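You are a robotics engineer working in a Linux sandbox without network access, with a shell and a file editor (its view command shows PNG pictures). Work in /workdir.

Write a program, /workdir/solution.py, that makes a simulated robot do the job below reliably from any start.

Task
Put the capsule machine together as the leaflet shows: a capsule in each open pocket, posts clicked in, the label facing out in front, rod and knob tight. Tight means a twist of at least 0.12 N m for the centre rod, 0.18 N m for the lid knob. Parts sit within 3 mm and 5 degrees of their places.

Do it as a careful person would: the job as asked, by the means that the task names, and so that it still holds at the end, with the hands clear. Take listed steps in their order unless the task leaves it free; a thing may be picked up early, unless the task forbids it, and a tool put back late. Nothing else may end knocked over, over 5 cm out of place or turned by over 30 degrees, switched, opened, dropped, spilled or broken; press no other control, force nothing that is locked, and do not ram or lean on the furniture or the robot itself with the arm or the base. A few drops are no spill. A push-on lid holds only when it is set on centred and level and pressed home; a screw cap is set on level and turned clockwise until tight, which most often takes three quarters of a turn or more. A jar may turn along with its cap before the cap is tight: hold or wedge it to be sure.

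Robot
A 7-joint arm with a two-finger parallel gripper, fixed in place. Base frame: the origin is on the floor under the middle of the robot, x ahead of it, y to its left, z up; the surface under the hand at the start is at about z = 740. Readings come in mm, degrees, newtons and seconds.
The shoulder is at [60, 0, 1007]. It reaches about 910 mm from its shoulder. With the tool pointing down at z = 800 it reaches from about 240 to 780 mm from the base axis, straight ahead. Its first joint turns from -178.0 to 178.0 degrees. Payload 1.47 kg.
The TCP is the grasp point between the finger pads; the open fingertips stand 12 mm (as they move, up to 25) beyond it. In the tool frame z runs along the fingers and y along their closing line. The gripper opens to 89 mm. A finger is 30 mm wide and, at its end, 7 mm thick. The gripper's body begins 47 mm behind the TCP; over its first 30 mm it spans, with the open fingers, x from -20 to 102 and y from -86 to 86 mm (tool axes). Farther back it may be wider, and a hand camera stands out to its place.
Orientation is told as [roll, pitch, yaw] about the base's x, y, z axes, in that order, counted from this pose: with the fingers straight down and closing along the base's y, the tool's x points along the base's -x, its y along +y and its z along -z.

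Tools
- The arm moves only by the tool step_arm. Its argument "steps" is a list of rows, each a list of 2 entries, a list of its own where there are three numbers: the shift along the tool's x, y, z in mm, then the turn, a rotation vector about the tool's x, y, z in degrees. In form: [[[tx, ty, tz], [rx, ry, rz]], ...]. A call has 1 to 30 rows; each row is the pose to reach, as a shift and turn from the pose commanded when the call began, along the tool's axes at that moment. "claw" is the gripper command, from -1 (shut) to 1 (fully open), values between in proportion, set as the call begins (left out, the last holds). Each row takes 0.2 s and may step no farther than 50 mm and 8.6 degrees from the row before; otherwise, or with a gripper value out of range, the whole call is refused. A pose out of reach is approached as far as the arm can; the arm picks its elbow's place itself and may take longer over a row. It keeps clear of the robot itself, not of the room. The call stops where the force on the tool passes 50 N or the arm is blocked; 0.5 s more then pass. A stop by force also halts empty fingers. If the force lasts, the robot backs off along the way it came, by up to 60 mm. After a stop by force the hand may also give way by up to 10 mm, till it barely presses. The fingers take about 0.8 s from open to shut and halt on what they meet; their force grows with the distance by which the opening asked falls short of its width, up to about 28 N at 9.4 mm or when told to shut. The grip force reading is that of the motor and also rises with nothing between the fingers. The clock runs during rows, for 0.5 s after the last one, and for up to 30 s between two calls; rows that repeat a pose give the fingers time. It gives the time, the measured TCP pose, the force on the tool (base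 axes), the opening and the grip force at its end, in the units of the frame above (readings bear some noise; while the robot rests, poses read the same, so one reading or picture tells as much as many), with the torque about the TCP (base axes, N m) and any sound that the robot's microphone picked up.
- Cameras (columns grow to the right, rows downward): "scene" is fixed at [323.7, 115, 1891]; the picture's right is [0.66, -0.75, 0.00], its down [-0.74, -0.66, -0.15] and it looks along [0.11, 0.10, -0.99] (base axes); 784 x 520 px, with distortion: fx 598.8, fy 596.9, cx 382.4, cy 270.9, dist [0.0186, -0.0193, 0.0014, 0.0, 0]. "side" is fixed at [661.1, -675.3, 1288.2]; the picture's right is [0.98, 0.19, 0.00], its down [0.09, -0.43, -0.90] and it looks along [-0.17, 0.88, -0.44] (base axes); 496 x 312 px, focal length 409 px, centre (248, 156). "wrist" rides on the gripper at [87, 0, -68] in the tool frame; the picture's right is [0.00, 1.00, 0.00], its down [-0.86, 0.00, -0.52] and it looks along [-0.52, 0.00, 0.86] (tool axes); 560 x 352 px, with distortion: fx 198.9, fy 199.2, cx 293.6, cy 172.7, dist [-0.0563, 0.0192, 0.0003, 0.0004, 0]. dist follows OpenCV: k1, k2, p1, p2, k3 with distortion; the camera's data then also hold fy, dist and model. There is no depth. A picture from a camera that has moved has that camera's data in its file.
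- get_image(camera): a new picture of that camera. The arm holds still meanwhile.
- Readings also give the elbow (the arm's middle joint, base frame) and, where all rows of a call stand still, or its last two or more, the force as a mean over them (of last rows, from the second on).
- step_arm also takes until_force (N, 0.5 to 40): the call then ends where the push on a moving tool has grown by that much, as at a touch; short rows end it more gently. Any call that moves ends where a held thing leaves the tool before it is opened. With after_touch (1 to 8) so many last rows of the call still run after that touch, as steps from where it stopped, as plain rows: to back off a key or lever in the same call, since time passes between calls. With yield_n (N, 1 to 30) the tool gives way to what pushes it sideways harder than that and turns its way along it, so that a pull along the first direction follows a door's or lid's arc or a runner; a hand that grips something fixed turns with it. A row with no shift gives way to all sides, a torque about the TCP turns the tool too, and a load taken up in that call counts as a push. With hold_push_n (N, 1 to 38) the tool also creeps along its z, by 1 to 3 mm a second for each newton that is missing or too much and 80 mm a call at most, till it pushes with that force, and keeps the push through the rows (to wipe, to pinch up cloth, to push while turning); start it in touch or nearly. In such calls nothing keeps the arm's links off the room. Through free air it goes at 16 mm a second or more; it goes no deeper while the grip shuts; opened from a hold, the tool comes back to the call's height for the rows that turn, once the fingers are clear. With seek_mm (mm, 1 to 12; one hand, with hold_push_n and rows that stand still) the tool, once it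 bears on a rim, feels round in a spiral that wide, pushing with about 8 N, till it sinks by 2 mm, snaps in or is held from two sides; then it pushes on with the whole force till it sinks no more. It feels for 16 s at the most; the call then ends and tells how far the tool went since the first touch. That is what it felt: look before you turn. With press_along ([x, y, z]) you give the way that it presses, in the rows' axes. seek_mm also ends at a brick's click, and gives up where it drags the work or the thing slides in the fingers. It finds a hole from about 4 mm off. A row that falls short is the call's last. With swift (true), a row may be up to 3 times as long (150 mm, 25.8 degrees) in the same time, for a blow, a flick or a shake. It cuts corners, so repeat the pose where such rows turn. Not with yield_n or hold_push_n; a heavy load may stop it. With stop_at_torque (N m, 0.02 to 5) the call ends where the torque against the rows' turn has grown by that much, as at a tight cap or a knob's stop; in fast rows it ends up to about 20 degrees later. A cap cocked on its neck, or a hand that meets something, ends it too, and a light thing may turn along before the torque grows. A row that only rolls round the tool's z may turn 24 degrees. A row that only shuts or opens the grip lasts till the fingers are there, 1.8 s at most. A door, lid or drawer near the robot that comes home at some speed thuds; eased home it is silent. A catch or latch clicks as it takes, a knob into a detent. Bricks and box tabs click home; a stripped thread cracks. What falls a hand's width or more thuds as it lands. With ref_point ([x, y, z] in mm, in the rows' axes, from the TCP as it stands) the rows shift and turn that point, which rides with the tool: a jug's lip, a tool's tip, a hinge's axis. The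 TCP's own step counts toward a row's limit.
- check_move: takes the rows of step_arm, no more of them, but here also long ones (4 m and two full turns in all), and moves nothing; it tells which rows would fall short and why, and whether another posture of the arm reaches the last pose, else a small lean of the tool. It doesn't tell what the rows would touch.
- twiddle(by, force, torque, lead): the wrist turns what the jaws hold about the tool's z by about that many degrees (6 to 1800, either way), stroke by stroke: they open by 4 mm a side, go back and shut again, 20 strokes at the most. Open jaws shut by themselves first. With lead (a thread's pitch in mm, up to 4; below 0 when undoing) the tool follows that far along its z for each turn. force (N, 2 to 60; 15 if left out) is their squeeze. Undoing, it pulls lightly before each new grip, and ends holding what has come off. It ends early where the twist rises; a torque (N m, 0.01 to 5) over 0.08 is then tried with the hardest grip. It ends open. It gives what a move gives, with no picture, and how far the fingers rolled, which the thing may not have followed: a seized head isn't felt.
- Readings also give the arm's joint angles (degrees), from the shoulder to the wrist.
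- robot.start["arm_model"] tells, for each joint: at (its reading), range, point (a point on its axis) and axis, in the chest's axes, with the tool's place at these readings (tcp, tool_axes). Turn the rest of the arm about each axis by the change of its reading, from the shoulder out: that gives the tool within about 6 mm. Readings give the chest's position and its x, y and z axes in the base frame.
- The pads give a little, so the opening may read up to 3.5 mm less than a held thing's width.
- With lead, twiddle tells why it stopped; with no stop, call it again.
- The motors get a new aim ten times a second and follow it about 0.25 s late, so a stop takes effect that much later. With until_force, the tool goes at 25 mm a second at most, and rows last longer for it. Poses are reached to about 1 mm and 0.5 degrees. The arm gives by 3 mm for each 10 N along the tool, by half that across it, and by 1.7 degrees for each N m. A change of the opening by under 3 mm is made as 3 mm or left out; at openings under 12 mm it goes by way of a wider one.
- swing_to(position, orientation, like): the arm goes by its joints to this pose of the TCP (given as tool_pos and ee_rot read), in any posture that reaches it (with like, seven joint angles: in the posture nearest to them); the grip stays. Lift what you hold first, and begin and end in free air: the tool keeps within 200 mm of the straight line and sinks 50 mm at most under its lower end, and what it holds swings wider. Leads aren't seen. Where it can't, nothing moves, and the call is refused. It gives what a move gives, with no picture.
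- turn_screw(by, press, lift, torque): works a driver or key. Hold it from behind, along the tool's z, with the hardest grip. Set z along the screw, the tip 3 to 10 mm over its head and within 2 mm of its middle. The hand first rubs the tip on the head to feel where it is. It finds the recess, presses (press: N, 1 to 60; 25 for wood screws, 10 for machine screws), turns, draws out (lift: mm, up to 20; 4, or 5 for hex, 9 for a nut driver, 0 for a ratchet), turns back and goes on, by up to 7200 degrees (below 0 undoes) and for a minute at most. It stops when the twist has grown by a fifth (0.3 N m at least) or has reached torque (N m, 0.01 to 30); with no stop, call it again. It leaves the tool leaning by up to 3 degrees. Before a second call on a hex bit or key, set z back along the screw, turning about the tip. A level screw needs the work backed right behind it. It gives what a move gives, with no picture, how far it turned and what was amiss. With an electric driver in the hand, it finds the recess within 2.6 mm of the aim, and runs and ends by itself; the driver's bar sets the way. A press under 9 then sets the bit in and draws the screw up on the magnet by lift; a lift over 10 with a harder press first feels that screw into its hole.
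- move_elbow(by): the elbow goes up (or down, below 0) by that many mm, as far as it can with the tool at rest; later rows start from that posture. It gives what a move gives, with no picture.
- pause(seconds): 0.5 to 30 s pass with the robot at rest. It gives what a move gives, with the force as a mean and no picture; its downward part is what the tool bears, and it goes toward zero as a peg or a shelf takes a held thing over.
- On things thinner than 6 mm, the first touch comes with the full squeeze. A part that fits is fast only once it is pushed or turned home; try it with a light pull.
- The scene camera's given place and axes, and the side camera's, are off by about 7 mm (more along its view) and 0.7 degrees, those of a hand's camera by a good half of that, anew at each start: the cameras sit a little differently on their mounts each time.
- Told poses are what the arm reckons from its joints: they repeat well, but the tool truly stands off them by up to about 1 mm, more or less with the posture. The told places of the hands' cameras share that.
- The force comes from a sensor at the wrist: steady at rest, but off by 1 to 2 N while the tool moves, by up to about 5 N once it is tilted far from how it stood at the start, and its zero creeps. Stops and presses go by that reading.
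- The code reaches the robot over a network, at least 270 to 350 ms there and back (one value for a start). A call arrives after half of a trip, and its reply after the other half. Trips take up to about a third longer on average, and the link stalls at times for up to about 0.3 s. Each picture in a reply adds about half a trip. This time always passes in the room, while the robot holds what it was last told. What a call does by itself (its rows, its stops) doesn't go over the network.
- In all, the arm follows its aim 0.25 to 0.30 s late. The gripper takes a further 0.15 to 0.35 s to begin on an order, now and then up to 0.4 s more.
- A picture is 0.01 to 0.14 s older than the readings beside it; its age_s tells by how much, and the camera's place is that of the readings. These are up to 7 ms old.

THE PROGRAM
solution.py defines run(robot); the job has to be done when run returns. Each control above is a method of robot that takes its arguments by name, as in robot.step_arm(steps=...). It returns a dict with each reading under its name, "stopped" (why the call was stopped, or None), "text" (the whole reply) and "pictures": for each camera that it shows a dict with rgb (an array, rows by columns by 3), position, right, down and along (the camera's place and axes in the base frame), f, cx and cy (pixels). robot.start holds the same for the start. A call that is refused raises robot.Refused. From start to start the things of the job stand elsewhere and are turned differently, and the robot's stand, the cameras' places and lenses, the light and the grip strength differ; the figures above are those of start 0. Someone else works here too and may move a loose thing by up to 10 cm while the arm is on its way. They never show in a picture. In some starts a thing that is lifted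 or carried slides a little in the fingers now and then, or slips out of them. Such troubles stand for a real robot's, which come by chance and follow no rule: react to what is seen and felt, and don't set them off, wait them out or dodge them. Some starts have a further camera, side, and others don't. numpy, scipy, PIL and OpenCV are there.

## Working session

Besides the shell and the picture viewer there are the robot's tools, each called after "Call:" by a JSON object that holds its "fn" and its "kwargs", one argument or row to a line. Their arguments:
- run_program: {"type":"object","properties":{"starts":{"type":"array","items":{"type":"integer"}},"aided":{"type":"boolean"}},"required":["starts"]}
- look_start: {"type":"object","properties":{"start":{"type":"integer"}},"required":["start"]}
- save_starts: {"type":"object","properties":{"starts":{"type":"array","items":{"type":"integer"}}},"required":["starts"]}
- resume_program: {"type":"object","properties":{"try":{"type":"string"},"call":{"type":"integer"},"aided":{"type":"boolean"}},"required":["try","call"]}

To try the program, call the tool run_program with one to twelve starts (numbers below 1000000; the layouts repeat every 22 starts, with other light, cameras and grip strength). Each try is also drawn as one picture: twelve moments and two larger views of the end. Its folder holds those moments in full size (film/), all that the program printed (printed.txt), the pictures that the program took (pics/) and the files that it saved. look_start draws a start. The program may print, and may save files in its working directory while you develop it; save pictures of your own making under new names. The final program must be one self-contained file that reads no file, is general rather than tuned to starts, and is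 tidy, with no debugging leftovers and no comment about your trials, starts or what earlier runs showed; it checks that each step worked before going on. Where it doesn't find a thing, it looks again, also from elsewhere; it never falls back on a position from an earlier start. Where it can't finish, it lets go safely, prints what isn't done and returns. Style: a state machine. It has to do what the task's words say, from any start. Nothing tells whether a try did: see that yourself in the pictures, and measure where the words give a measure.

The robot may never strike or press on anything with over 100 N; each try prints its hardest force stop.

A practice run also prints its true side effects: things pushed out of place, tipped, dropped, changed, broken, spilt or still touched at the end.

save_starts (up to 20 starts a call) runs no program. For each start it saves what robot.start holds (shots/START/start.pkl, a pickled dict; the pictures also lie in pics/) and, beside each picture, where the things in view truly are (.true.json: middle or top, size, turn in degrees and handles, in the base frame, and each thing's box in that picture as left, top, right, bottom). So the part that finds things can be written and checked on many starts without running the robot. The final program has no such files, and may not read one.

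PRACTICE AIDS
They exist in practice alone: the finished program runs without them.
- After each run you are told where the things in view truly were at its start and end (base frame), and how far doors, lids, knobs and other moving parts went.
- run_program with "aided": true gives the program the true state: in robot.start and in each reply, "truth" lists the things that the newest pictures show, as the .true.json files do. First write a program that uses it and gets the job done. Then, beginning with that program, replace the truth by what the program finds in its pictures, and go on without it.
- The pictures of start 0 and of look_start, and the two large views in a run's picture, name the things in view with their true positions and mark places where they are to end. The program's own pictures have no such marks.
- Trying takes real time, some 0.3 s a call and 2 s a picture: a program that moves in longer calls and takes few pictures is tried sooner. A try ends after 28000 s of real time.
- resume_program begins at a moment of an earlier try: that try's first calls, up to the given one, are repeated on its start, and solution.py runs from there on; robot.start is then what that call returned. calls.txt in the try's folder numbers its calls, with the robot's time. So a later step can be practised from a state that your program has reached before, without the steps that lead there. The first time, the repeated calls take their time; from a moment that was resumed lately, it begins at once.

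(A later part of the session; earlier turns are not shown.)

```bash
cd /workdir && sed -n 1,470p dev/src/7_job.py
```

```text
# ---------------------------------------------------------------- the parts and where they are

DECK_TOP = 99.0
THREAD_PITCH = 1.0
GLIMPSED = 0.33    # the least quality of a fit that is worth a closer look
SEEN = 0.45        # that counts where a thing is expected
SURE = 0.6         # and where it is not


class Part:
    def __init__(self, name, shape, place=None, slot=None, base=None, symmetry=None):
        self.name, self.shape = name, shape
        self.place = place    # where it belongs, in the body's frame
        self.seat = place     # where it was seen to sit, in the body's frame
        self.slot = slot      # where it waits, in the rack's frame
        self.base = base      # the part with some play that it goes onto
        self.symmetry = shape.symmetry if symmetry is None else symmetry
        self.pose = None      # in the base frame, while it is not in the machine
        self.seated = False
        self.done = False


def leaflet_order():
    deck = Part("deck plate", DECK, frame(z=DECK_TOP - 5))
    wheel = Part("capsule wheel", WHEEL, frame(z=DECK_TOP), base=deck)
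    rod = Part("centre rod", ROD, frame(z=71), ROD_SLOT, base=deck)
    return [
        Part("coin drawer", DRAWER, frame(-32, -12, 10)),
        Part("coin mechanism", MECHANISM, frame(-30, -72.6, 42)),
        deck,
        wheel,
        Part("brush plate", BRUSH, frame(38, 0, DECK_TOP), base=deck),
        *[Part(f"capsule {i}", CAPSULE, frame(*POCKETS[i], DECK_TOP), base=wheel) for i in (1, 2, 3)],
        rod,
        *[Part(f"post {i + 1}", POST, frame(*SOCKETS[i], 88), POST_SLOTS[i]) for i in range(4)],
        Part("front pane", PANE, frame(0, -71, 100), PANE_SLOTS[0], symmetry=1),
        *[Part(f"plain pane {i}", PANE, frame(yaw=90 * i) @ frame(0, -71, 100), PANE_SLOTS[i])
          for i in (1, 2, 3)],
        Part("lid", LID, frame(z=193), symmetry=2),
        Part("lid knob", KNOB, frame(z=218.6), base=rod),
    ]


def stances(shape):
    """How a part may stand in a slot: the rod also high up, a pane also with one corner on the rim."""
    if shape is PANE:
        return [frame(-4 * side, 0, 7 * abs(side), pitch=6 * side) for side in (0, 1, -1)]
    return [frame(z=rise) for rise in range(0, 33 if shape is ROD else 1, 4)]


def without_lean(pane):
    """The pose of a pane in the rack once it is pushed upright in its slot."""
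    waist = pane @ frame(z=7)
    return frame(*waist[:3, 3], yaw_of(waist), angles_of(waist)[1]) @ frame(z=-7)


def stands_on_table(pose):
    return tilt_of(pose) < 4 and abs(pose[2, 3] - TABLE) < 2.5


class Scene:
    """What is known about the things on the table."""

    def __init__(self):
        self.table = None
        self.body, self.leaflet = Part("machine body", BODY), Part("leaflet", LEAFLET)
        self.rack = Part("rack", RACK)
        self.parts = leaflet_order()
        self.everything = [self.body, self.leaflet, self.rack, Part("brush stand", STAND), *self.parts]
        self.fixtures = [(PEDESTAL, frame(z=TABLE))]

    def things(self, *left_out):
        return self.fixtures + [(p.shape, self.body.pose @ p.seat if p.seated else p.pose)
                                for p in self.everything if p.pose is not None and p not in left_out]

    def place_of(self, part):
        play = part.base.seat @ inverse(part.base.place) if part.base else np.eye(4)
        return self.body.pose @ play @ part.place

    def slots_for(self, part):
        return [self.rack.pose @ p.slot for p in self.parts if p.shape is part.shape and p.slot is not None]

    def stance(self, part, pose):
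        """The way to stand in the rack that is nearest to a pose, if any is near."""
        options = [slot @ stance for slot in self.slots_for(part) for stance in stances(part.shape)]
        near = [alike for option in options if gap(option, pose)[0] < (9 if part.shape is PANE else 6)
                for alike in look_alikes(option, 2)]
        return min(near, key=lambda alike: sum(gap(alike, pose))) if near and tilt_of(pose) < 13 else None

    def in_rack(self, part, pose):
        return self.stance(part, pose) is not None

    def free_slots(self, part):
        taken = [rider.pose for rider in self.riders(self.rack) if rider is not part]
        return [slot for slot in self.slots_for(part) if all(gap(slot, pose)[0] > 6 for pose in taken)]

    def riders(self, thing):
        if thing is self.rack:
            return [p for p in self.parts if not p.seated and p.pose is not None and self.in_rack(p, p.pose)]
        return [p for p in self.parts if p.seated and thing is self.body]

    def put(self, thing, pose):
        """Notes a thing's new pose; what stands in the rack goes along with it."""
        if thing is self.rack and thing.pose is not None:
            pose = min(look_alikes(pose, 2), key=lambda alike: gap(alike, thing.pose)[1])
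            for rider in self.riders(thing):
                rider.pose = pose @ inverse(thing.pose) @ rider.pose
        thing.pose = pose

    def take_stock(self, pictures, shapes=tuple(PATCHES), left_out=None):
        """Finds whatever stands on the table and does not show clearly where it is believed to be."""
        for shape, thing in itertools.product(shapes, self.everything):
            if thing.shape is not shape or thing.seated or thing in (self.body, left_out):
                continue
            others, quality = self.things(thing, left_out, *self.riders(thing)), 0.0
            if thing.pose is not None:
                views = by_view(pictures, thing.pose[:3, 3])
                pose, quality = locate(views, shape, [thing.pose], 6, others=others) if views else (thing.pose, 1.0)
                if quality > SEEN:
                    self.put(thing, pose)
            found = sightings(pictures, shape, self.table, others) if quality < 0.8 else []
            if found and found[0][1] > quality + 0.15: log(f"stock {thing.name} {quality:.2f} {show(found[0][0])} q {[round(q, 2) for _, q in found[:3]]}")  #D
            if found and found[0][1] > max(SEEN, quality + 0.15):
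                self.put(thing, found[0][0])

    def find_machine(self, pictures):
        """Looks for the machine as far as it is built, and notes its pose if it clearly shows elsewhere."""
        riders = self.riders(self.body)
        machine = merged([(BODY, np.zeros(3)), *((p.shape, p.seat[:3, 3]) for p in riders if p.shape is not PANE)])
        before, others = self.body.pose, self.things(self.body, *riders)
        views = by_view(pictures, before[:3, 3])
        fits = [locate(views, machine, [before], 6, others=others) if views else (before, 1.0)]
        for seed in (seed for view in views for seed in view.blobs("red", TABLE + 80, 3000, 90000)):
            if max(quality for _, quality in fits) < SEEN and np.linalg.norm(seed - before[:3, 3]) < 250:
                fits.append(locate(views, machine, all_turns(machine, seed), 30, keep=6))
        pose, quality = max(fits, key=lambda fit: fit[1])
        log(f"machine q {quality:.2f} {show(inverse(before) @ pose)}")  #D
        if quality > SEEN and gap(pose, before)[0] > 4:
            self.body.pose = pose

    def is_covered(self):
        return any(part.seated for part in self.parts if part.shape is LID)

    def fill_rack(self, pictures):
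        """Tells from the label, if that shows, which way the rack stands and where its contents are."""
        options = list(itertools.product(look_alikes(self.rack.pose, 2), PANE_SLOTS, look_alikes(np.eye(4), 2)))
        shares = [label_share(pictures, rack @ slot @ turn) for rack, slot, turn in options]
        log(f"label {np.argmax(shares)} {np.sort(np.round(shares, 2))[-2:]}")  #D
        if max(shares) < 0.15:
            return False
        self.rack.pose, slot, turn = options[np.argmax(shares)]
        slots = [slot @ turn, *(other for other in PANE_SLOTS if other is not slot)]
        for pane, slot in zip((p for p in self.parts if p.shape is PANE), slots):
            pane.slot = slot
        for part in self.parts:
            if part.slot is not None:
                part.pose = self.rack.pose @ part.slot
        return True

    def track(self, thing, pictures, part):
        """Follows small shifts of the body or the rack; tells whether it is still there, as far as that shows."""
        shape, others = BODY if thing is self.body else SLOTTED_RACK, self.things(thing)
        if (self.is_covered() or (part.shape is LID and len(pictures) == 1)
                or edges_shown(pictures, shape, thing.pose, others).sum() < 25):
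            return True
        fits = [refine(pictures, shape, thing.pose, (2, 2, 0, 0, 0, 1), others, reaches=reaches)
                for reaches in ((2, 1.5, 1.2), (5, 3, 2, 1.5, 1.2))]
        pose, quality = max(fits, key=lambda fit: fit[1] - 0.06 * gap(fit[0], thing.pose)[0])
        log(f"body q {quality:.2f} {thing.name} {show(inverse(thing.pose) @ pose)}")  #D
        is_there = quality > SEEN + 0.04 * gap(pose, thing.pose)[0] * (thing is self.rack)
        if is_there:
            self.put(thing, pose)
        return is_there or len(by_view(pictures, thing.pose[:3, 3] + thing.shape.height * UP)) == 0

    def measure(self, pictures, part, guess):
        """Fits a loose part near a pose, with as much freedom as its way of resting leaves it."""
        shape, others, stance = part.shape, self.things(part), self.stance(part, guess)
        if stance is not None or (part.slot is not None and tilt_of(guess) < 9):
            level = (guess if stance is None or shape is ROD else stance)[2, 3]
            upright = frame(*carry(guess, [0, 0, 7])[:2], level, yaw_of(guess))
            if shape is PANE and stance is not None:
                upright = stance @ frame(x=(inverse(stance) @ guess)[0, 3])
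            foot = frame(*carry(upright, [0, 0, 7]), yaw_of(upright))
            if shape is PANE:
                leans = np.linspace(-1, 1, 33) * (8 + tilt_of(upright) / 2)
                leaning = [foot @ frame(roll=lean) @ inverse(foot) @ upright for lean in leans]
                starts, spread = search(pictures[0], shape, leaning, 1, 8), (2, 0.7, 0, 1, 0, 1)
            else:
                starts, spread = [upright], (3, 3, 0, 1, 1, 2)
                starts += [start for picture in pictures for start in search(picture, shape, starts, 9)]
            pose, quality = max((refine(pictures, shape, start, spread, others, foot, (2, 1.5, 1.2, 1.2))
                                 for start in starts), key=lambda fit: fit[1], default=(guess, 0.0))
            if shape is not PANE:
                pose = frame(*carry(pose, [0, 0, shape.height - 13])[:2], level, yaw_of(pose))
        else:
            level = stands_on_table(guess) and shape is not BRUSH
            start = frame(*guess[:2, 3], TABLE, yaw_of(guess)) if level else guess
            middle = frame(*carry(start, shape.middle))
            starts = [middle @ frame(yaw=turn) @ inverse(middle) @ start for turn in (0, -5, 5, -10, 10)]
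            pose, quality = locate(pictures, shape, starts, 8, ON_TABLE if level else ANY_WAY, others)
        if len(pictures) > 1:
            free, support = refine(pictures, shape, pose, (4, 4, 4, 3, 3, 3), others, reaches=(5, 4, 3, 2, 1.5, 1.2))
            support *= colour_worth(pictures, shape, free, others)
            pose, quality = (free, support) if support > max(quality + 0.15, SURE) else (pose, quality)
        if tilt_of(pose) > TIPPED:
            flat, support = locate(pictures, shape, [flattened(shape, pose, others)], 5, ON_TABLE, others)
            if support > quality - 0.08 and np.linalg.norm(carry(flat - pose, shape.middle)) < 8:
                pose, quality = flat, support
        if shape is KNOB and tilt_of(guess) > TIPPED:
            pose, quality = max((fit_knob(pictures, flattened(shape, start, others), others) for start in starts),
                                key=lambda fit: fit[1])
        if not part.symmetry:
            pose = pose @ frame(yaw=yaw_of(inverse(pose) @ guess))
        return pose, quality

    def sits_in_place(self, pictures, part):
        """Whether the pictures show a part at its place; if so, notes just how it sits."""
        place, proud = self.place_of(part), HANDLING[part.shape].proud
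        spread, others = (2, 2, 0, 0, 0, 3 * bool(part.symmetry)), self.things(part)
        starts = [shifted(place, rise * UP) for rise in np.linspace(proud, 0, int(proud / 2) + 1)]
        starts += search(pictures[0], part.shape, starts, 3)
        pose, quality = max((refine(pictures, part.shape, start, spread, others) for start in starts),
                            key=lambda fit: fit[1] - 0.03 * np.linalg.norm((fit[0] - place)[:2, 3]))
        log(f"placed q {quality:.2f} {show(inverse(place) @ pose)}", pictures, [(part.shape, pose)])  #D
        pose[2, 3] = place[2, 3]
        distance, angle = gap(pose, place)
        quality *= colour_worth(pictures, part.shape, pose, others) > 0.5
        is_near = distance < (5 if part.shape is LID else 3 + bool(proud)) and angle < 6
        part.seated = is_near and quality > (SURE if part.shape in (PANE, ROD) else SEEN)
        if part.seated:
            part.seat, part.pose = inverse(self.body.pose) @ pose, pose
        return part.seated

    def likeliest(self, pictures, part, guesses, decoys):
        """The best fit near any of guesses. Edges of other things don't count, nor do poses within them."""
        shape, others = part.shape, self.things(part)
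        rests = {picture: unexplained(picture, others, self.table) for picture in pictures}
        hollows = [(shape, pose) for pose in (self.place_of(part), *self.free_slots(part))]
        best = None, 0.0
        for guess in guesses:
            views = by_view(pictures, carry(guess, shape.middle))[:3]
            if not views:
                continue
            pose, quality = self.measure(views, part, guess)
            if shape is KNOB:
                rims = refine(views, shape, pose, (1, 1, 0, 0, 0, 0), others)[1] if tilt_of(pose) < TIPPED else 0.5
                quality = fit_knob(views, pose, others)[1] + 0.5 * (rims - 0.5)
            else:
                quality = own_support([rests[view] for view in views], shape, pose, quality, others)
            skin = carry(pose, shape.skin)
            gaps = np.minimum(distance_to(skin, others, 30), skin[:, 2] - TABLE)
            gaps[(gaps < 0) & (distance_to(skin, hollows) < 5)] = 0
            quality *= np.interp(gaps.min(), [-6, -2, 8, 20], [0.3, 1, 1, 0.3])
            quality *= 0.7 ** min(sum(np.linalg.norm(carry(pose, shape.middle) - decoy) < 10 for decoy in decoys), 2)
            best = max(best, (pose, quality), key=lambda fit: fit[1])
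        return best

    def seek(self, close, wide, part, near, decoys, random):
        """The likeliest pose of a part that may be anywhere, but most likely near a point, and its quality."""
        pictures = close + wide
        for rider in self.riders(self.rack):
            views = by_view(pictures, carry(rider.pose, rider.shape.middle))[:3]
            pose, quality = self.measure(views, rider, rider.pose) if views and rider is not part else (None, 0.0)
            if quality > SEEN and self.in_rack(rider, pose):
                rider.pose = pose
        shape, others = part.shape, self.things(part)
        guesses = [shifted(self.place_of(part), HANDLING[shape].proud * UP),
                   *(slot @ stance for slot in self.free_slots(part) for stance in stances(shape))]
        if shape is PANE:
            guesses += [slot @ frame(z=10, roll=lean) for slot in self.free_slots(part) for lean in (-22, 22)]
        if shape is CAPSULE:
            guesses += [frame(*seed, pitch=180) for picture in wide
                        for seed in picture.blobs("orange", TABLE + shape.height, 550, 1300)]
        if part.pose is not None:
            guesses.append(part.pose)
        if part.slot is None:
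            guesses += [pose for pose, _ in sightings(pictures, shape, self.table, others)[:3]]
        pose, quality = self.likeliest(pictures, part, guesses, decoys)
        trail = f"{quality:.2f}"  #D
        grid = table_grid(self.table, 10, 15)
        nearby = [(close, grid[np.linalg.norm((grid - near)[:, :2], axis=1) < 150])] if close else []
        for views, seeds in (*nearby, (wide, grid)):
            if quality < 0.75 and len(seeds):
                hunted = self.likeliest(pictures, part, hunt(views, shape, seeds, self.table, others, random), decoys)
                trail += f" {hunted[1]:.2f}"  #D
                pose, quality = hunted if hunted[1] > quality + 0.05 else (pose, quality)
        log(f"search {trail} {pose is not None and show(pose)}", pictures, [(shape, pose)] * (pose is not None))  #D
        return pose, quality

    def way_round(self, pictures, part):
        """Which way round a found part lies, and the quality of the fit."""
        guesses = flips(part.shape, part.pose)
        ground = grounded([carry(part.pose, part.shape.middle)], self.things(part))[0]
        if part.shape in SQUAT:
            attitudes = [frame(), frame(pitch=180), *(frame(yaw=yaw, pitch=90) for yaw in range(0, 360, 30))]
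            guesses += [laid_on(part.shape, ground, attitude) for attitude in attitudes]
        if part.shape in (DRAWER, MECHANISM):
            lying = [laid_on(part.shape, ground, frame(yaw=yaw, pitch=90) @ frame(yaw=side))
                     for yaw in range(0, 360, 10) for side in range(0, 360 // part.symmetry, 90)]
            guesses += [pose for picture in pictures for pose in search(picture, part.shape, lying, 30)]
        pose, quality = self.likeliest(pictures, part, guesses, [])
        if part.shape is PANE and pose is not None:
            worth = (lambda flip: label_match(pictures, flip)) if part.symmetry == 1 else (lambda flip: flip[2, 2])
            pose = max(flips(PANE, pose), key=worth)
        if part.shape in MARKS and pose is not None:
            pose = max(flips(part.shape, pose)[::3], key=lambda flip: mark_match(pictures, part.shape, flip))
        log(f"confirm {quality:.2f} {pose is not None and show(pose)}", pictures, [(part.shape, pose)] * (pose is not None))  #D
        return pose, quality


# ---------------------------------------------------------------- the state machine

PATIENCE = 24    # setbacks with one part before the job is given up
HOVER = 16.0    # height over the first rim at which a carried part is measured
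PECKS = [np.zeros(3), *(radius * heading(360 * k / count + 180 * (k % 2))
                        for radius, count in ((0.9, 4), (1.5, 8), (2.4, 12)) for k in range(count))]


class Job:
    """Each state is a method that returns the next state; a Setback leads to the state recover."""

    def __init__(self, robot):
        self.robot, self.arm, self.scene = robot, Arm(robot), Scene()
        self.random = np.random.default_rng(0)
        self.part = None         # the part that is being fitted
        self.setbacks = 0        # with this part
        self.mishaps = 0         # setbacks since it was last picked up
        self.last_seen = None    # a point near which it should be
        self.decoys = []         # points at which something else looked like it
        self.grip = None
        self.failed_grips = []   # those that did not get hold of it where it lies now
        self.held = None         # its pose in the tool's frame
        self.first_held = None   # the same as the fingers shut
        self.is_felt = False     # its height in the fingers has been felt since
        self.source = None       # the pose from which it was taken
        self.turn = None         # which of its place's look-alike turns it goes to
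        self.aside = None        # the pose at which it is put down instead, for a new grip
        self.misfit = False      # it has to come out of its place again

    def run(self):
        state = self.survey
        while state is not None:
            self.arm.is_wary = self.setbacks > 0
            try:
                state = state()
            except (Setback, self.robot.Refused) as trouble:
                log("SETBACK")  #D
                print(f"{self.part.name if self.part else 'survey'}: {trouble}")
                self.setbacks += 1
                state = self.recover if self.setbacks <= PATIENCE + 4 else None
        left = [part.name for part in self.scene.parts if not part.done]
        print("Not done: " + ", ".join(left) if left else "The capsule machine is assembled.")

    # ---- states

    def survey(self):
        """Looks over the table, calibrates the hand camera on the machine body and finds the parts."""
        arm, scene = self.arm, self.scene
        arm.camera.correction = np.eye(4)
        pictures = self.sweep()
        scene.table = table_outline(pictures)
        if scene.table is None:
            raise Setback("the table does not show")
        found = [pose for picture in pictures for pose, _ in sightings([picture], BODY, scene.table, [])[:2]]
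        body, support = calibrate(pictures, found) if found else (None, 0.0)
        if support < SEEN:
            raise Setback("the machine body does not show")
        scene.body.pose = body
        scene.leaflet.pose = find_leaflet(pictures, scene.table, arm.kinematics.shoulder)
        scene.take_stock(pictures, [RACK])
        if scene.rack.pose is None:
            raise Setback("the rack does not show")
        if not scene.fill_rack(pictures):
            loaded = [*scene.things(), (Shape([box(143, 80, 0, 170)]), scene.rack.pose)]
            pictures += [arm.look_at(carry(side, [0, 0, 80]), 300, yaw_of(side) + 90, loaded, pitches=(-20, -10, -30))
                         for side in look_alikes(scene.rack.pose, 2)]
            if not scene.fill_rack(pictures):
                raise Setback("the label does not show")
        pictures += self.look_around(carry(body, [0, 0, 100]), 200, (135, 45, -45, -135))
        body, support = calibrate(pictures, [body, *(body @ frame(x, y) for x, y in oblong(12, 12))])
        if support < 0.6:
            raise Setback("the machine body does not show clearly")
        scene.body.pose, scene.table = facing_front(pictures, body), table_outline(pictures[:3])
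        log(f"calibrated {support:.2f} {show(arm.camera.correction)} body {show(scene.body.pose)} leaflet {scene.leaflet.pose is not None}")  #D
        scene.take_stock(pictures)
        scene.fixtures += [(SURROUNDINGS, frame(*(a + b) / 2, TABLE, bearing(b - a) - 90))
                           for a, b in table_sides(scene.table)[:2]]
        return self.next_part

    def next_part(self):
        if self.part is not None:
            self.part.done = True
        checkpoint(self)  #D
        self.part = next((part for part in self.scene.parts if not part.done), None)
        if self.part is None:
            return self.finish
        log(f"=== {self.part.name}")  #D
        self.setbacks, self.mishaps, self.decoys, self.failed_grips = 0, 0, [], []
        self.misfit, self.arm.sounds = False, ""
        self.last_seen = None if self.part.pose is None else self.part.pose[:3, 3]
        return self.sight_rod if self.part.shape is KNOB else self.approach

    def sight_rod(self):
        """Measures where the tip of the rod is, since the rod may lean a little."""
        scene, rod = self.scene, self.part.base
        place = scene.body.pose @ rod.place
        pictures = self.look_around(carry(place, ROD.height * UP), 160, (110, 0, -110))
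        fits = [refine(pictures, ROD_TIP, shifted(place, offset), (2, 2, 2, 0, 0, 0), scene.things(rod))
                for offset in [(0, 0), *oblong(1.5, 1.5)]]
        pose, quality = max(fits, key=lambda fit: fit[1])
        log(f"tip q {quality:.2f} {show(inverse(place) @ pose)}", pictures, [(ROD_TIP, pose)])  #D
        if quality > SEEN:
            rod.seat = inverse(scene.body.pose) @ shifted(place, (pose - place)[:2, 3])
        return self.approach

    def find(self):
        """Looks for the part all over the table and where it was last seen, then closely at what is found."""
        part, scene = self.part, self.scene
        wide = self.sweep()
        scene.find_machine(wide)
        scene.take_stock(wide, left_out=part)
        if self.last_seen is None and part.shape in PATCHES:
            glimpses = sightings(wide, part.shape, scene.table, scene.things(part))
            self.last_seen = glimpses[0][0][:3, 3] if glimpses else None
        close = [] if self.last_seen is None else self.look_closely()
        if self.sits_right(close):
            return self.secure
        part.pose, quality = scene.seek(close, wide, part, self.last_seen, self.decoys, self.random)
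        if quality < GLIMPSED:
            part.pose = None
            raise Setback("it does not show anywhere")
        middle = carry(part.pose, part.shape.middle)
        if not close or np.linalg.norm((middle - self.last_seen)[:2]) > 50:
            before, self.last_seen = self.last_seen, middle
            close = self.look_closely()
            self.last_seen = before
            if self.sits_right(close):
                return self.secure
        part.pose, quality = scene.way_round(close, part)
        if quality < SEEN or (quality < SURE - 0.03 * len(self.decoys) and not scene.in_rack(part, part.pose)):
            part.pose = None
            self.decoys.append(middle)
            raise Setback("what looked like it is something else")
        self.last_seen = middle
        return self.approach

    def approach(self):
        """Measures the part from close by, and plans how to take it."""
        part, arm, scene = self.part, self.arm, self.scene
        if part.pose is None:
            return self.find
        if not self.plan(self.fresh_grips()):
            return self.make_room
        tool = part.pose @ self.grip.tool
        point, yaw = carry(tool, self.grip.pinch[:3, 3]), yaw_of(tool @ frame(yaw=90)) - 90
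        yaws = [yaw]
        if part.shape is BRUSH or not stands_on_table(part.pose):
            yaws.insert(0, yaw + np.copysign(75, (arm.kinematics.azimuth(point) - yaw) % 360 - 180))
        pictures = [arm.look_at(point, 170, each, scene.things()) for each in yaws][::-1]
        if scene.in_rack(part, part.pose) and not scene.track(scene.rack, pictures, part) and self.setbacks % 3 < 2:
            raise Setback("the rack is not where it was")
        pose, quality = scene.measure(pictures, part, part.pose)
        log(f"close q {quality:.2f} change {show(inverse(part.pose) @ pose)} at {show(pose)}", pictures, [(part.shape, pose)])  #D
        if quality < SEEN + 0.05 - 0.03 * self.setbacks:
            raise Setback("it is not where it was seen")
        distance, angle = gap(part.pose, pose)
        part.pose, self.last_seen = pose, carry(pose, part.shape.middle)
        if (distance > 3 or angle > 4 or tilt_of(pose) > TIPPED) and not self.plan(self.fresh_grips()):
            return self.make_room
        return self.grasp
```

```bash
cd /workdir && sed -n 470,760p dev/src/7_job.py
```

```text
        return self.grasp

    def make_room(self):
        """Chooses what to do about a part that cannot be gripped as it lies."""
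        pose, is_pane = self.part.pose, self.part.shape is PANE
        if is_pane and abs(pose[2, 1]) > 0.7:
            return self.slide_pane
        if is_pane and pose[2, 2] > 0.7 and self.mishaps < 2 and self.raising(pose).play > 1:
            return self.raise_pane
        return self.slide

    def slide(self):
        """Draws a part that cannot be gripped into the open by its top."""
        part, scene = self.part, self.scene
        middle, skin = carry(part.pose, part.shape.middle), carry(part.pose, part.shape.skin)
        others = scene.things(part)
        options = [sliding_moves([middle[:2], middle[:2] + 70 * unit((spot - middle)[:2])])
                   for spot in free_spots(scene.table, self.arm.kinematics.shoulder, others, middle, 8)]
        options.sort(key=lambda moves: hindrance(skin, moves, others))
        top = skin[skin[:, 2] > skin[:, 2].max() - 3].mean(0)
        has_moved = not scene.in_rack(part, part.pose) and self.drag(options, top, 0, 4)
        raise Setback("it was slid into the open" if has_moved else "there is no way to grip it")

    def slide_pane(self):
        """Draws a flat pane along till its top edge overhangs the table. If need be, it is first turned in the open."""
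        part, scene, kinematics = self.part, self.scene, self.arm.kinematics
        middle, skin, others = carry(part.pose, PANE.middle), carry(part.pose, PANE.skin), scene.things(part)
        if self.raising(part.pose).play > 3 and self.mishaps < 2 and abs(middle[2] - TABLE) < 8:
            return self.raise_pane
        ends = [end for end in ledges(scene.table, kinematics.shoulder)
                if self.mishaps < 2 or np.linalg.norm(end - middle) > 60]
        least, route, turn = np.inf, None, 0
        for (cost, way), angle in itertools.product(roomy_routes(scene.table, kinematics, others, skin, middle, ends),
                                                    sorted(range(-180, 180, 15), key=abs)):
            cost += 2 * abs(angle) + 150 * bool(angle)
            play = self.raising(frame(*way[-1], angle) @ shifted(part.pose, -middle)).play if cost < least else 0
            cost += 50 * max(14 - play, 0)
            if play > 6 and cost < least:
                least, route, turn = cost, way, angle
        if route is None:
            raise Setback("there is no room at the table's edge")
        if turn:
            spots = free_spots(scene.table, kinematics.shoulder, others, middle)
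            route = roomy_routes(scene.table, kinematics, others, skin, middle, spots)[0][1]
        self.mishaps = 0
        if not self.drag([sliding_moves(route, turn)], middle + 2 * UP, WIDE_OPEN, 6):
            return self.slide
        raise Setback("it lies flat and was slid along")

    def raise_pane(self):
        """Tips up a pane that leans, or overhangs the table's edge, and shuts the fingers on it."""
        part, arm, things = self.part, self.arm, self.scene.things()
        raising = self.raising(part.pose)
        part.pose, way = raising.pane, raising.way
        self.mishaps += 1
        if not self.plan([raising.grip]):
            raise Setback("there is no way to raise it")
        part.pose = raising.pane
        arm.set_jaws(raising.opening)
        arm.travel(way[0], things)
        if not arm.follow([row for a, b in zip(way, way[1:]) for row in between(a, b, 4, 2)], until_force=6):
            raise Setback("the fingers ran into something")
        log(f"raised play {raising.play:.0f} F {arm.reply['ft_force']}", [arm.picture()], [(PANE, part.pose)])  #D
        self.shut_on(self.grip)
        return self.lift

    def grasp(self):
        """Shuts the fingers on the part. On corners of the lid's ten-sided boss, they go on to its flats."""
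        part, arm = self.part, self.arm
        self.failed_grips.append(self.grip)
        if part.shape is PANE and self.scene.in_rack(part, part.pose):
            self.straddle_pane()
        else:
            self.reach_round(part.pose, self.grip)
        self.shut_on(self.grip)
        self.failed_grips = []
        if part.shape is LID and arm.opening > self.grip.width + 1 and self.mishaps < 2:
            self.mishaps += 1
            arm.set_jaws(self.grip.loose)
            self.withdraw(self.grip.depth + 20)
            part.pose = part.pose @ frame(yaw=90)
            return self.approach
        return self.lift

    def lift(self):
        part, arm = self.part, self.arm
        self.source, self.mishaps, self.misfit, self.is_felt = part.pose, 0, False, False
        miss = carry(inverse(arm.pose), (part.pose @ self.grip.tool)[:3, 3])
        self.held = self.first_held = frame(miss[0], 0, miss[2]) @ inverse(self.grip.tool)
        arm.gripped = arm.opening
        log(f"grip w {arm.opening} F {arm.reply['ft_force']} miss {miss.round(1)}")  #D
        in_rack, bearing_before = self.scene.in_rack(part, self.source), arm.reply["ft_force"][2]
        start = arm.aim
        if not arm.move(shifted(start, HANDLING[part.shape].draw * UP), 10):
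            raise Setback("it does not come up")
        log(f"lifted F {arm.reply['ft_force']}")  #D
        if in_rack and arm.reply["ft_force"][2] < bearing_before - 3.5:
            arm.move(start, 4, until_force=12)
            self.let_go()
            raise Setback("it sticks in the rack")
        stood_square = in_rack and abs(angles_of(self.source)[1]) < 2
        return self.settle if part.shape is PANE and not stood_square else self.bring

    def settle(self):
        """Sets the foot of a long part on the table, to feel how far it has slid in the fingers.
        A pane, which then stands square by itself, is gripped anew."""
        part, arm, others = self.part, self.arm, self.scene.things(self.part)
        poses = np.array(self.stopovers(True)[1])
        margins = arm.kinematics.solve(frame(z=45) @ poses @ inverse(self.first_held))[1]
        pose = best_station(arm.kinematics, poses[margins > 2], self.grip, self.grip.loose, 45, others)[1]
        self.is_felt = True
        if pose is None:
            return self.bring
        target = pose @ inverse(self.first_held)
        arm.travel(shifted(target, 45 * UP), others, carry(self.held, part.shape.skin))
        for _ in range(2):
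            arm.move(shifted(target, -12 * UP), 2, until_force=3.5)
        log(f"settled {(arm.pose - target)[2, 3]:.1f} fit {show(inverse(self.first_held) @ self.held)}")  #D
        if part.shape is PANE:
            arm.gripped, self.first_held, target = 0.0, inverse(self.grip.tool), pose @ self.grip.tool
            arm.set_jaws(self.grip.loose)
            arm.move(shifted(arm.aim, (target - arm.aim)[2, 3] * UP), 4, until_force=6)
            arm.move(target, 4, until_force=6)
            self.shut_on(self.grip)
            arm.gripped = arm.opening
        self.held = self.first_held = self.first_held @ frame(z=(target - arm.pose)[2, 3])
        arm.move(shifted(arm.aim, 25 * UP), 10)
        return self.bring

    def bring(self):
        """Carries the part over its goal, and measures there how it sits in the hand."""
        part, arm, scene = self.part, self.arm, self.scene
        hover = shifted(self.goal() @ inverse(self.held), (self.catches()[0] + HOVER) * UP)
        arm.travel(hover, scene.things(part), carry(self.held, part.shape.skin))
        picture = arm.picture()
        doubt = 0.7 if self.mishaps or self.is_felt else 2
        self.held = fit_in_hand(picture, part.shape, self.first_held, self.grip.pinch, doubt, not self.is_felt)
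        part.pose = picture.tool @ self.held
        if part.slot is not None and not self.is_felt and gap(self.held, self.first_held)[0] > 3:
            return self.settle
        if self.aside is None and not scene.track(scene.body, [picture], part):
            self.mishaps += 1
            raise Setback("the machine is not where it was")
        if self.aside is not None and scene.in_rack(part, self.aside):
            slot = inverse(scene.rack.pose) @ self.aside
            scene.track(scene.rack, [picture], part)
            self.aside = scene.rack.pose @ slot
        return self.insert

    def insert(self):
        """Lowers the part by feel; where it catches on a rim, tries again a little to the side."""
        part, arm, handling = self.part, self.arm, HANDLING[self.part.shape]
        goal, catches = self.goal(), np.array(self.catches())
        slack = max(catches.min() - 15, handling.proud + 3.3)
        if self.aside is not None:
            slack = max(slack, 6 if self.scene.in_rack(part, goal) else 20)
        elif part.shape is DECK:
            goal = goal @ frame(y=0.7)    # toward the back, clear of the coin mechanism
        stretch = (3, 0.7, 0) if part.shape in (PANE, DRAWER) else (1, 1, 0)
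        height = catches[0] + HOVER - 3
        for peck in PECKS[:13 if self.setbacks == 0 else None]:
            target = shifted(goal @ inverse(self.held), carry(frame(yaw=yaw_of(goal)), peck * stretch))
            start = shifted(target, height * UP)
            lifted = shifted(arm.aim, max(start[2, 3] - arm.aim[2, 3], 0) * UP)
            arm.follow([*between(arm.aim, lifted, 10, 5), *between(lifted, start, 10, 3)])
            height = self.sink(target, catches, 4)
            if height > slack and abs(catches - height).min() > 4:
                height = self.sink(target, catches, 11)
            log(f"sunk {show(inverse(goal) @ arm.pose @ self.held)} F {arm.reply['ft_force']} M {arm.reply['moment']}")  #D
            if height < -5:
                raise Setback("it meets nothing where its seat should be")
            if height < slack:
                break
            height += 3.5
        else:
            raise Setback("it does not go in")
        in_line = np.linalg.norm((arm.pose - goal)[:2, 3]) < 2 and tilt_of(arm.pose @ POINT_DOWN) < 2
        return self.screw if handling.torque and in_line and self.aside is None else self.release

    def release(self):
        self.let_go()
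        self.arm.set_jaws(self.grip.loose)
        self.withdraw(self.grip.depth + 20)
        if self.aside is None:
            return self.check
        raise Setback("it was put down for a new grip")

    def check(self):
        """Looks whether the part sits in its place."""
        part, scene = self.part, self.scene
        stopped_short = (part.pose - scene.place_of(part))[2, 3] > 3.5 and not HANDLING[part.shape].proud
        picture = self.arm.picture()
        scene.track(scene.body, [picture], part)
        if not scene.sits_in_place([picture], part):
            raise Setback("it does not show in its place")
        return self.probe if stopped_short else self.secure

    def secure(self):
        last_steps = {ROD: self.screw, KNOB: self.screw, POST: self.click, PANE: self.probe}
        return last_steps.get(self.part.shape, self.next_part)

    def probe(self):
        """Feels whether the part has gone all the way in."""
        self.misfit = self.feel_top() > 2.5
        self.withdraw(20)
        if self.misfit:
            raise Setback("it does not go all the way in")
        return self.read_label if self.part.shape is PANE and self.part.symmetry == 1 else self.next_part

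    def read_label(self):
        pane, things = self.part.pose, self.scene.things()
        pictures = [self.arm.look_at(carry(pane, LABEL.mean(0)), 200, yaw_of(side) + 90, things)
                    for side in look_alikes(pane, 2)]
        outward, inward = (label_match(pictures, side) for side in look_alikes(pane, 2))
        log(f"reads {outward:.2f} {inward:.2f}", pictures, [(PANE, pane)])  #D
        self.misfit = inward > outward + 0.2
        if self.misfit:
            raise Setback("its label faces in")
        return self.next_part

    def click(self):
        """Presses on the post with the shut fingers, harder step by step, till it is heard to click."""
        arm = self.arm
        before = self.feel_top()
        for _ in range(12):
            if "snap" in arm.sounds or "click" in arm.sounds or arm.reply["ft_force"][2] > 40:
                break
            arm.move(shifted(arm.aim, -3 * UP), 1.5)
        log(f"press F {arm.reply['ft_force']} {arm.pose[2, 3]:.1f} {arm.sounds}")  #D
        after = self.feel_top(again=True)
        self.withdraw(20)
        if after > 2.5 or not ("snap" in arm.sounds or "click" in arm.sounds or after < max(before - 1, 0.8)):
            self.misfit = after > 4 or self.setbacks % 2 == 1
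            raise Setback("it does not click in")
        return self.next_part

    def screw(self):
        """Turns the rod or the knob by its top, stroke by stroke, till it is hard to turn."""
        part, arm, handling = self.part, self.arm, HANDLING[self.part.shape]
        if arm.gripped:
            self.let_go()
            part.seated = True
        else:
            rise = self.feel_top()
            self.withdraw(20)
            self.take_in_place(grips(part.shape)[:1], rise)
        for _ in range(int(handling.proud / THREAD_PITCH / 2.5) + 3):
            arm.call("twiddle", by=900, lead=THREAD_PITCH, torque=handling.torque)
            log(f"twiddle {arm.pose[2, 3]:.1f} {extra(arm.reply)}")  #D
            if arm.stopped:
                break
        verdict = arm.stopped
        arm.set_jaws(self.grip.loose)
        self.withdraw(self.grip.depth + 20)
        self.scene.track(self.scene.body, [arm.picture()], part)
        rise = self.feel_top()
        self.withdraw(20)
        if rise > 2.2:
            self.take_in_place(grips(part.shape)[:1], rise)
            self.misfit = bool(verdict) or rise > handling.proud - 1
            if verdict:
                arm.call("twiddle", by=-900, lead=-THREAD_PITCH)
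            raise Setback("it does not screw down")
        return self.tighten

    def tighten(self):
        """Gives the last twist in small steps, and measures it at rest. The rod's thin shaft would
        slip in the fingers, so it is taken by its collar."""
        arm, shape = self.arm, self.part.shape
        asked = HANDLING[shape].torque
        collar = [Grip(ROD, frame(z=72, pitch=tilt), 22, -np.sign(tilt) * 9, 6) for tilt in (-40, -50, 55)]
        self.grip, pose = self.station(collar if shape is ROD else grips(shape)[:9], 0)
        self.reach_round(pose, self.grip)
        axis = frame(*carry(arm.pose, self.grip.pinch[:3, 3]))
        zero, torques = arm.torque_about(axis), [0.0]
        self.shut_on(self.grip)
        while len(torques) < 30 and min(torques[-2:]) < asked + 0.06 and torques[-1] < asked + 0.12:
            arm.follow([axis @ frame(yaw=-turn) @ inverse(axis) @ arm.aim for turn in (0.5, 1, 1)])
            torques.append(arm.torque_about(axis) - zero)
        arm.set_jaws(self.grip.loose)
        torque = max(torques) - max(arm.torque_about(axis) - zero, 0)
        log(f"torques {np.round(torques, 2).tolist()} zero {zero:.2f} {arm.torque_about(axis):.2f} -> {torque:.2f}")  #D
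        self.withdraw(self.grip.depth + 20)
        if torque < asked + 0.03:
            raise Setback("it is not tight yet")
        print(f"{self.part.name}: tight at {torque:.2f} N m")
        return self.next_part

    def recover(self):
        """With the part in hand, tries once more and then puts it back; else draws back and looks anew."""
        arm = self.arm
```

```bash
cd /workdir && sed -n 760,1010p dev/src/7_job.py; cat dev/fin.py; cat dev/g1.py
```

```text
        arm = self.arm
        if arm.gripped:
            self.mishaps += 1
            if self.mishaps > 1 or self.setbacks > PATIENCE:
                self.aside = self.resting_place()
            if self.mishaps < 5 and self.setbacks < PATIENCE + 3:
                return self.settle if self.part.slot is not None and self.mishaps % 2 else self.bring
            arm.move(shifted(arm.aim, (TABLE - arm.aim[2, 3]) * UP), 4, until_force=4)
        if self.held is not None:
            self.let_go()
        if arm.opening < WIDE_OPEN - 5:
            arm.set_jaws(max(arm.opening + 7, 14))
            self.withdraw(45)
        if self.setbacks > PATIENCE:
            return self.finish
        return self.survey if self.part is None else self.find

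    def finish(self):
        self.arm.rise_to(TABLE + 380)

    # ---- what the states share

    def sweep(self):
        """Pictures of the whole table from high up, from a little elsewhere after each setback."""
        arm = self.arm
        arm.unwind()
        overview = Picture(self.robot.start["pictures"]["scene"], Camera())
        green = overview.on_level(np.argwhere(overview.colours["green"])[::20, ::-1], TABLE)
        ahead = np.percentile(arm.kinematics.azimuth(green), [3, 97]).mean() + (0, 8, -8)[self.setbacks % 3]
        side = np.copysign(36, arm.kinematics.azimuth(arm.pose[:3, 3]) - ahead)
        pictures = []
        for azimuth in (ahead + side, ahead, ahead - side):
            eye = arm.kinematics.shoulder + 475 * heading(azimuth)
            pose = frame(*eye[:2], TABLE + 440, azimuth + 180, 33) @ POINT_DOWN @ frame(*-arm.camera.mount[:3, 3])
            room = room_for(hand(WIDE_OPEN).skin, [pose], self.scene.things())[0]
            arm.travel(shifted(pose, max(TRAVEL_ROOM + 5 - room, 0) * UP), self.scene.things())
            pictures.append(arm.picture())
        return pictures

    def look_around(self, point, distance, turns):
        facing, pictures = self.arm.kinematics.azimuth(point) + 180, []
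        for turn in turns:
            pictures.append(self.arm.look_at(point, distance, facing + turn, self.scene.things(),
                                             pitches=(15, 0, 30, 50, 70), unlike=pictures))
        return pictures

    def look_closely(self):
        spot = grounded([self.last_seen], self.scene.things(self.part))[0] + 20 * UP
        distance = 190 if self.part.shape in SQUAT and self.setbacks % 2 == 0 else 250
        return self.look_around(spot, distance, 25 * (self.setbacks % 3 - 1) + np.array([100, 0, -100]))

    def sits_right(self, pictures):
        """Whether close pictures show the part in its place after all."""
        part, scene = self.part, self.scene
        part.seated = False
        top = carry(scene.place_of(part), part.shape.height * UP)
        views = [p for p in by_view(pictures, top) if np.linalg.norm((p.pose[:3, 3] - top)[:2]) < 170]
        return (len(views) > 1 and scene.track(scene.body, views, part)
                and not self.misfit and scene.sits_in_place(views, part))

    def stopovers(self, is_held=False):
        """Poses at which the part may be put down: in the rack, standing, leaning and lying."""
        part, shape, scene, kinematics = self.part, self.part.shape, self.scene, self.arm.kinematics
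        slots = [pose for slot in scene.free_slots(part) for pose in look_alikes(slot, shape.symmetry)]
        points = free_spots(scene.table, kinematics.shoulder, scene.things(part), part.pose[:3, 3])
        standing = [laid_on(shape, point, frame(yaw=yaw)) for point in points for yaw in range(0, 360, 45)]
        leaning = [laid_on(shape, point, frame(yaw=yaw, pitch=SAFE_LEAN[shape]) @ frame(yaw=side))
                   for point, yaw, side in itertools.product(points, range(0, 360, 45), range(0, 360, 90))
                   if shape in SAFE_LEAN]
        lying = [laid_on(shape, point, frame(yaw=kinematics.azimuth(point) + yaw, pitch=90) @ frame(yaw=side))
                 for yaw, point, side in itertools.product((45, -45, 0, 90, -90), points, range(0, 360, 90))
                 if side * (shape.symmetry or 4) < 360 and shape not in (DECK, WHEEL, PANE, LID)]
        return slots, standing * (is_held or part.slot is None), leaning, lying

    def fresh_grips(self):
        """The part's grips, without those that are much like one that has failed twice."""
        return [grip for grip in grips(self.part.shape)
                if sum(max(gap(grip.tool, failed.tool)) < 12 for failed in self.failed_grips) < 2]

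    def plan(self, options):
        """Chooses a grip that leads to the part's place or, failing that, to a spot for a better grip."""
        part, kinematics, handling = self.part, self.arm.kinematics, HANDLING[self.part.shape]
        place, others = self.scene.place_of(part), self.scene.things(part)
        others = [(shape, frame(*pose[:3, 3], yaw_of(pose)) if shape is PANE and tilt_of(pose) < 10 else pose)
                  for shape, pose in others]    # panes that lean in their slots give way
        slots, standing, leaning, lying = self.stopovers()

        def choice(some, source, targets, rise=handling.draw + 5):
            return targets and choose_grip(kinematics, part.shape, some, look_alikes(source, part.symmetry),
                                           targets, rise, others)

        def upright_choice(some, source):
            return (choice(some, source, look_alikes(place, part.symmetry), handling.catches[0] + HOVER)
                    or choice(some, source, slots) or choice(some, source, standing) or choice(some, source, leaning))

        is_straddled = part.shape is PANE and self.scene.in_rack(part, part.pose)
        chosen = upright_choice(options, without_lean(part.pose) if is_straddled else part.pose)
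        if not chosen:
            options = [grip for grip in options if choice([grip], part.pose, look_alikes(part.pose, part.symmetry))]
            legs = (choice(options, part.pose, [pose]) for pose in lying
                    if gap(pose, part.pose)[0] > 40 or pose[:3, 2] @ part.pose[:3, 2] < 0.9)
            chosen = next((leg for leg in legs if leg and upright_choice(grips(part.shape), leg[2])), None)
        if chosen:
            self.grip, source, target = chosen
            part.pose = min(look_alikes(part.pose, part.symmetry), key=lambda alike: gap(alike, source)[1])
            self.turn, self.aside = inverse(place) @ target, target if gap(place, target)[0] > 1 else None
            log(f"plan grip {show(self.grip.tool @ POINT_DOWN)} pinch {self.grip.pinch[[0, 2], 3].round()} {'' if self.aside is None else show(target)}")  #D
        return bool(chosen)

    def resting_place(self):
        """Where to put down a part that does not go in; after a failure there, anywhere in the open."""
        part, scene, kinematics = self.part, self.scene, self.arm.kinematics
        others, rise = scene.things(part), HANDLING[part.shape].draw + 5
        for poses in itertools.islice(filter(None, self.stopovers()), self.mishaps // 4, None):
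            pose = best_station(kinematics, poses, self.grip, self.grip.loose, rise, others)[1]
            if pose is not None:
                return pose
        spot = free_spots(scene.table, kinematics.shoulder, others, part.pose[:3, 3])[0]
        return laid_on(part.shape, spot, self.source)

    def raising(self, pose):
        """The best way to tip up the pane from a pose; a plain one that lies flat has two edges to choose from."""
        others = self.scene.things(self.part)
        if abs(pose[2, 1]) <= 0.7:
            return Righting(pose, grips(PANE)[0], others)
        alikes = [flip for flip in flips(PANE, pose) if flip[2, 1] * pose[2, 1] > 0][:self.part.symmetry]
        return max((Raising(self.arm.kinematics, self.scene.table, alike, grip, others)
                    for alike in alikes for grip in grips(PANE)[:2]), key=lambda option: option.play)

    def drag(self, options, top, opening, push):
        """Bears on a point of the part and takes it through the first of some runs of moves that is in reach."""
        part, arm, scene = self.part, self.arm, self.scene
        ways = (pressing_way(arm.kinematics, moves, top, opening, scene.things(part)) for moves in options)
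        tools = next(filter(len, ways), None)
        if tools is None:
            return False
        log(f"slide {len(tools)} of {len(options[0])} opening {opening} to {show(tools[-1] @ inverse(tools[0]) @ part.pose)}")  #D
        arm.set_jaws(opening)
        arm.travel(shifted(tools[0], 30 * UP), scene.things())
        arm.move(shifted(tools[0], -8 * UP), 2, until_force=3)
        tools = [*[tools[0]] * 5, *tools]
        for first in range(0, len(tools), 15):
            rows = [shifted(tool, (arm.aim - tool)[2, 3] * UP) for tool in tools[first:first + 15]]
            arm.follow(rows, hold_push_n=push, press_along=(-arm.aim[2, :3]).tolist())
            log(f"slid {np.round(gap(arm.pose, rows[-1]), 1)} F {arm.reply['ft_force']} M {arm.reply['moment']}")  #D
            if arm.stopped or np.linalg.norm(arm.reply["ft_force"][:2]) > 2 * push + 3:
                break
        part.pose = shifted(arm.pose, (tools[0] - arm.pose)[2, 3] * UP) @ inverse(tools[0]) @ part.pose
        self.last_seen, self.failed_grips = carry(part.pose, part.shape.middle), []
        self.withdraw(30)
        arm.rise_aslant(scene.things())
        return True

    def goal(self):
        return self.scene.place_of(self.part) @ self.turn if self.aside is None else self.aside

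    def catches(self):
        handling = HANDLING[self.part.shape]
        return handling.catches if self.aside is None else (handling.draw - 12,)

    def reach_round(self, pose, grip):
        """Slides the open fingers onto a part at a pose."""
        arm, tool = self.arm, pose @ grip.tool
        arm.set_jaws(grip.wide)
        arm.travel(tool @ frame(z=-grip.depth - 12), self.scene.things())
        self.feel_way_to(tool)

    def feel_way_to(self, tool):
        slack = 3 if len(self.failed_grips) < 2 else 7
        if not self.arm.move(tool, 4, until_force=6) and gap(self.arm.pose, tool)[0] > slack:
            raise Setback("the fingers ran into something")

    def straddle_pane(self):
        """Pushes a pane in the rack upright by its very top before the fingers go down round it.
        Leaning, it may be too near the next one, and would wedge in its slot as it came up."""
        part, grip, upright = self.part, self.grip, without_lean(self.part.pose)
        shallow = upright @ frame(z=PANE.height - 4.5 - carry(grip.tool, hand(grip.wide).skin)[:, 2].min())
        self.reach_round(shifted(shallow, carry(part.pose - upright, PANE.height * UP)), grip)
        self.feel_way_to(shallow @ grip.tool)
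        self.feel_way_to(upright @ grip.tool)
        part.pose = upright

    def shut_on(self, grip):
        self.arm.set_jaws(0)
        if self.arm.opening < 1:
            self.decoys.append(self.last_seen)
        if abs(self.arm.opening - grip.width) > 1.5 + 0.05 * grip.width:
            raise Setback(f"the fingers shut to {self.arm.opening} mm instead of {grip.width} mm")

    def station(self, options, rise):
        """The first of some grips that reaches the part in its place, and the part's pose for it."""
        poses = look_alikes(shifted(self.scene.body.pose @ self.part.seat, rise * UP), self.part.symmetry)
        for grip in options:
            pose = best_station(self.arm.kinematics, poses, grip, grip.wide, 15, self.scene.things(self.part))[1]
            if pose is not None:
                return grip, pose
        raise Setback("it cannot be reached in its place")

    def take_in_place(self, options, rise):
        self.grip, pose = self.station(options, rise)
        self.reach_round(pose, self.grip)
        self.shut_on(self.grip)

    def feel_top(self, again=False):
        """Sets the shut fingertips on the part and tells how far it stands over its place."""
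        arm, shape = self.arm, self.part.shape
        if again:
            arm.move(shifted(arm.pose, 4 * UP))
        else:
            self.grip, pose = self.station(fingertips_on(shape), 0)
            arm.set_jaws(0)
            arm.travel(shifted(pose @ self.grip.tool, (HANDLING[shape].proud + 8) * UP), self.scene.things())
        arm.move(shifted(arm.aim, -24 * UP), 1.2, until_force=3.5)
        rise = (arm.pose @ self.grip.pinch - self.scene.place_of(self.part))[2, 3] - shape.height
        log(f"top {rise:.1f} F {arm.reply['ft_force']} lean {tilt_of(arm.pose @ POINT_DOWN):.0f}")  #D
        if rise < -4:
            self.misfit = True
            raise Setback("it is not in its place")
        return rise

    def sink(self, target, catches, force):
        """Goes down till the push has grown by force, slowly near each rim; tells the height over target."""
        heights = [self.arm.aim[2, 3] - target[2, 3]]
        while heights[-1] > -8:
            near_rim = abs(np.r_[catches, HANDLING[self.part.shape].proud] - heights[-1] + 3).min() < 6
            heights.append(heights[-1] - (1.5 if near_rim else 4))
        if len(heights) > 1:
            self.arm.follow([shifted(target, height * UP) for height in heights[1:]], until_force=force)
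        return self.arm.pose[2, 3] - target[2, 3]

    def let_go(self):
        """Notes that the part no longer rides with the hand."""
        self.part.pose = self.arm.pose @ self.held
        self.last_seen = carry(self.part.pose, self.part.shape.middle)
        if not self.arm.gripped:
            self.part.pose = None
        self.arm.gripped, self.held = 0.0, None

    def withdraw(self, distance):
        """Draws the fingers back and opens them wide as soon as there is room."""
        arm = self.arm
        back = arm.aim @ frame(z=-distance)
        higher = [shifted(back, rise * UP) for rise in range(20, 160, 20)]
        room = room_for(hand(WIDE_OPEN).skin, higher, self.scene.things())
        arm.follow([*between(arm.aim, back, 15, 5), *between(back, higher[np.argmax(room > 5)], 20, 5)])
        arm.set_jaws(WIDE_OPEN)


def run(robot):
    return debug_run(robot)  #D
    Job(robot).run()
# offline access to runs of the final build (pictures only)
import glob,sys,json,time,pickle
sys.path.insert(0,'/workdir/dev')
exec('\n'.join(''.join(l for l in open(f) if not l.rstrip().endswith('#D')) for f in sorted(glob.glob('/workdir/dev/src/*.py'))))
from cam import load
from mont import mont
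np.set_printoptions(precision=2,suppress=True,linewidth=200)
def show(p):
    return '['+' '.join(f'{v:.1f}' for v in p[:3,3])+' / '+' '.join(f'{v:.1f}' for v in angles_of(p))+']'
def overlay(p,fits,k=2):
    im=cv2.resize(np.clip(p.rgb*125,0,255).astype(np.uint8),None,fx=k,fy=k,interpolation=cv2.INTER_CUBIC)
    for (sh,pose),c in zip(fits,itertools.cycle([(0,255,0),(0,255,255),(255,0,255)])):
        pts=visible_edges(p,sh,pose)[0];px=p.project(carry(pose,pts));px=px[p.lookup(p.clear,px)>0]
        for u,v in (px+.5)*k-.5: im[int(round(v)),int(round(u))]=c
    return im
class Fin:
    def __init__(s,name,mount=None):
        s.d=(glob.glob(f'/workdir/keep/{name}')+glob.glob(f'/workdir/runs/{name}'))[0]
        s.files=sorted(glob.glob(s.d+'/pics/*wrist.png'),key=lambda f:int(f.split('/')[-1].split('_')[0]))
        s.calls=[0]+[int(l.split()[0]) for l in open(s.d+'/calls.txt') if 'get_image' in l]
        ev=pickle.load(open('/workdir/runs/036_start162/ev.pkl','rb'))
        s.cam=Camera(ev[0]['mount'])
    def pic(s,call,o=88.8):
        p=Picture(load(s.files[s.calls.index(call)]),s.cam,o);p.n=call;return p
    def survey(s,n=7):
        ps=[s.pic(c) for c in s.calls[1:n+1]];sc=Scene()
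        sc.table=table_outline(ps[:3])
        found=[fit[0] for p in ps[:3] for fit in sightings([p],BODY,sc.table,[])[:2]]
        body,sup=calibrate(ps[:3],found);sc.body.pose=body
        sc.leaflet.pose=find_leaflet(ps[:3],sc.table,np.array([60,0,1007.]))
        sc.take_stock(ps[:3],[RACK]);sc.fill_rack(ps)
        body,sup=calibrate(ps,[body]);sc.body.pose=facing_front(ps,body);sc.table=table_outline(ps[:3]);sc.take_stock(ps)
        print('body',show(sc.body.pose),sup);s.ps=ps
        return sc
def mkcp(r,sc,start,n,out):
    kin=Kinematics(pickle.load(open(f'/workdir/shots/{start}/start.pkl','rb')))
    st=dict(parts=[{k:v for k,v in vars(p).items() if k not in('shape','base')} for p in sc.everything],table=sc.table,kin=vars(kin),cam=vars(r.cam),aim=np.eye(4),n=n)
    pickle.dump(st,open(out,'wb'))
def job_of(r,sc,start):
    j=Job.__new__(Job);j.scene=sc;j.arm=a=Arm.__new__(Arm);a.kinematics=Kinematics(pickle.load(open(f'/workdir/shots/{start}/start.pkl','rb')));a.camera=r.cam
    j.random=np.random.default_rng(0);j.decoys=[];j.setbacks=j.mishaps=0;j.misfit=False;j.failed_grips=[]
    sc.fixtures+=[(SURROUNDINGS,frame(*(a_+b)/2,TABLE,bearing(b-a_)-90)) for a_,b in table_sides(sc.table)[:2]]
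    return j
from fin import *
r=Fin('041_start189')
print(r.calls[:14])
sc=r.survey()
P={p.name:p for p in sc.parts}
for p in sc.parts[:15]: p.seated=p.done=True
print([p.name for p in sc.parts[15:]])
part=P['plain pane 2'];part.pose=None
j=job_of(r,sc,189);j.part=part
a=j.arm;a.opening=88.8
a.aim=frame(274.2,-157.4,801.7,120.5,44.8,0.5)@POINT_DOWN
print(a.kinematics.limits.T)
def fol(way,**k):
    js,ms=a.kinematics.solve(way)
    for w,q,m in zip(way,js,ms): print(show(w@POINT_DOWN),q.round(),m.round(1))
a.follow=fol
fol([a.aim])
t=time.time();a.rise_aslant(sc.things());print(time.time()-t)
sc.fixtures=sc.fixtures[:1]
mkcp(r,sc,189,545,'cp189.pkl')
print()
def fol2(way,**k):
    global W;W=way
a.follow=fol2;a.rise_aslant(sc.things());fol([shifted(W[-1],h*UP) for h in range(0,400,50)])
for lv in (900,1000,1090): print(show(a.raised(W[-1],lv)[0]@POINT_DOWN))
```

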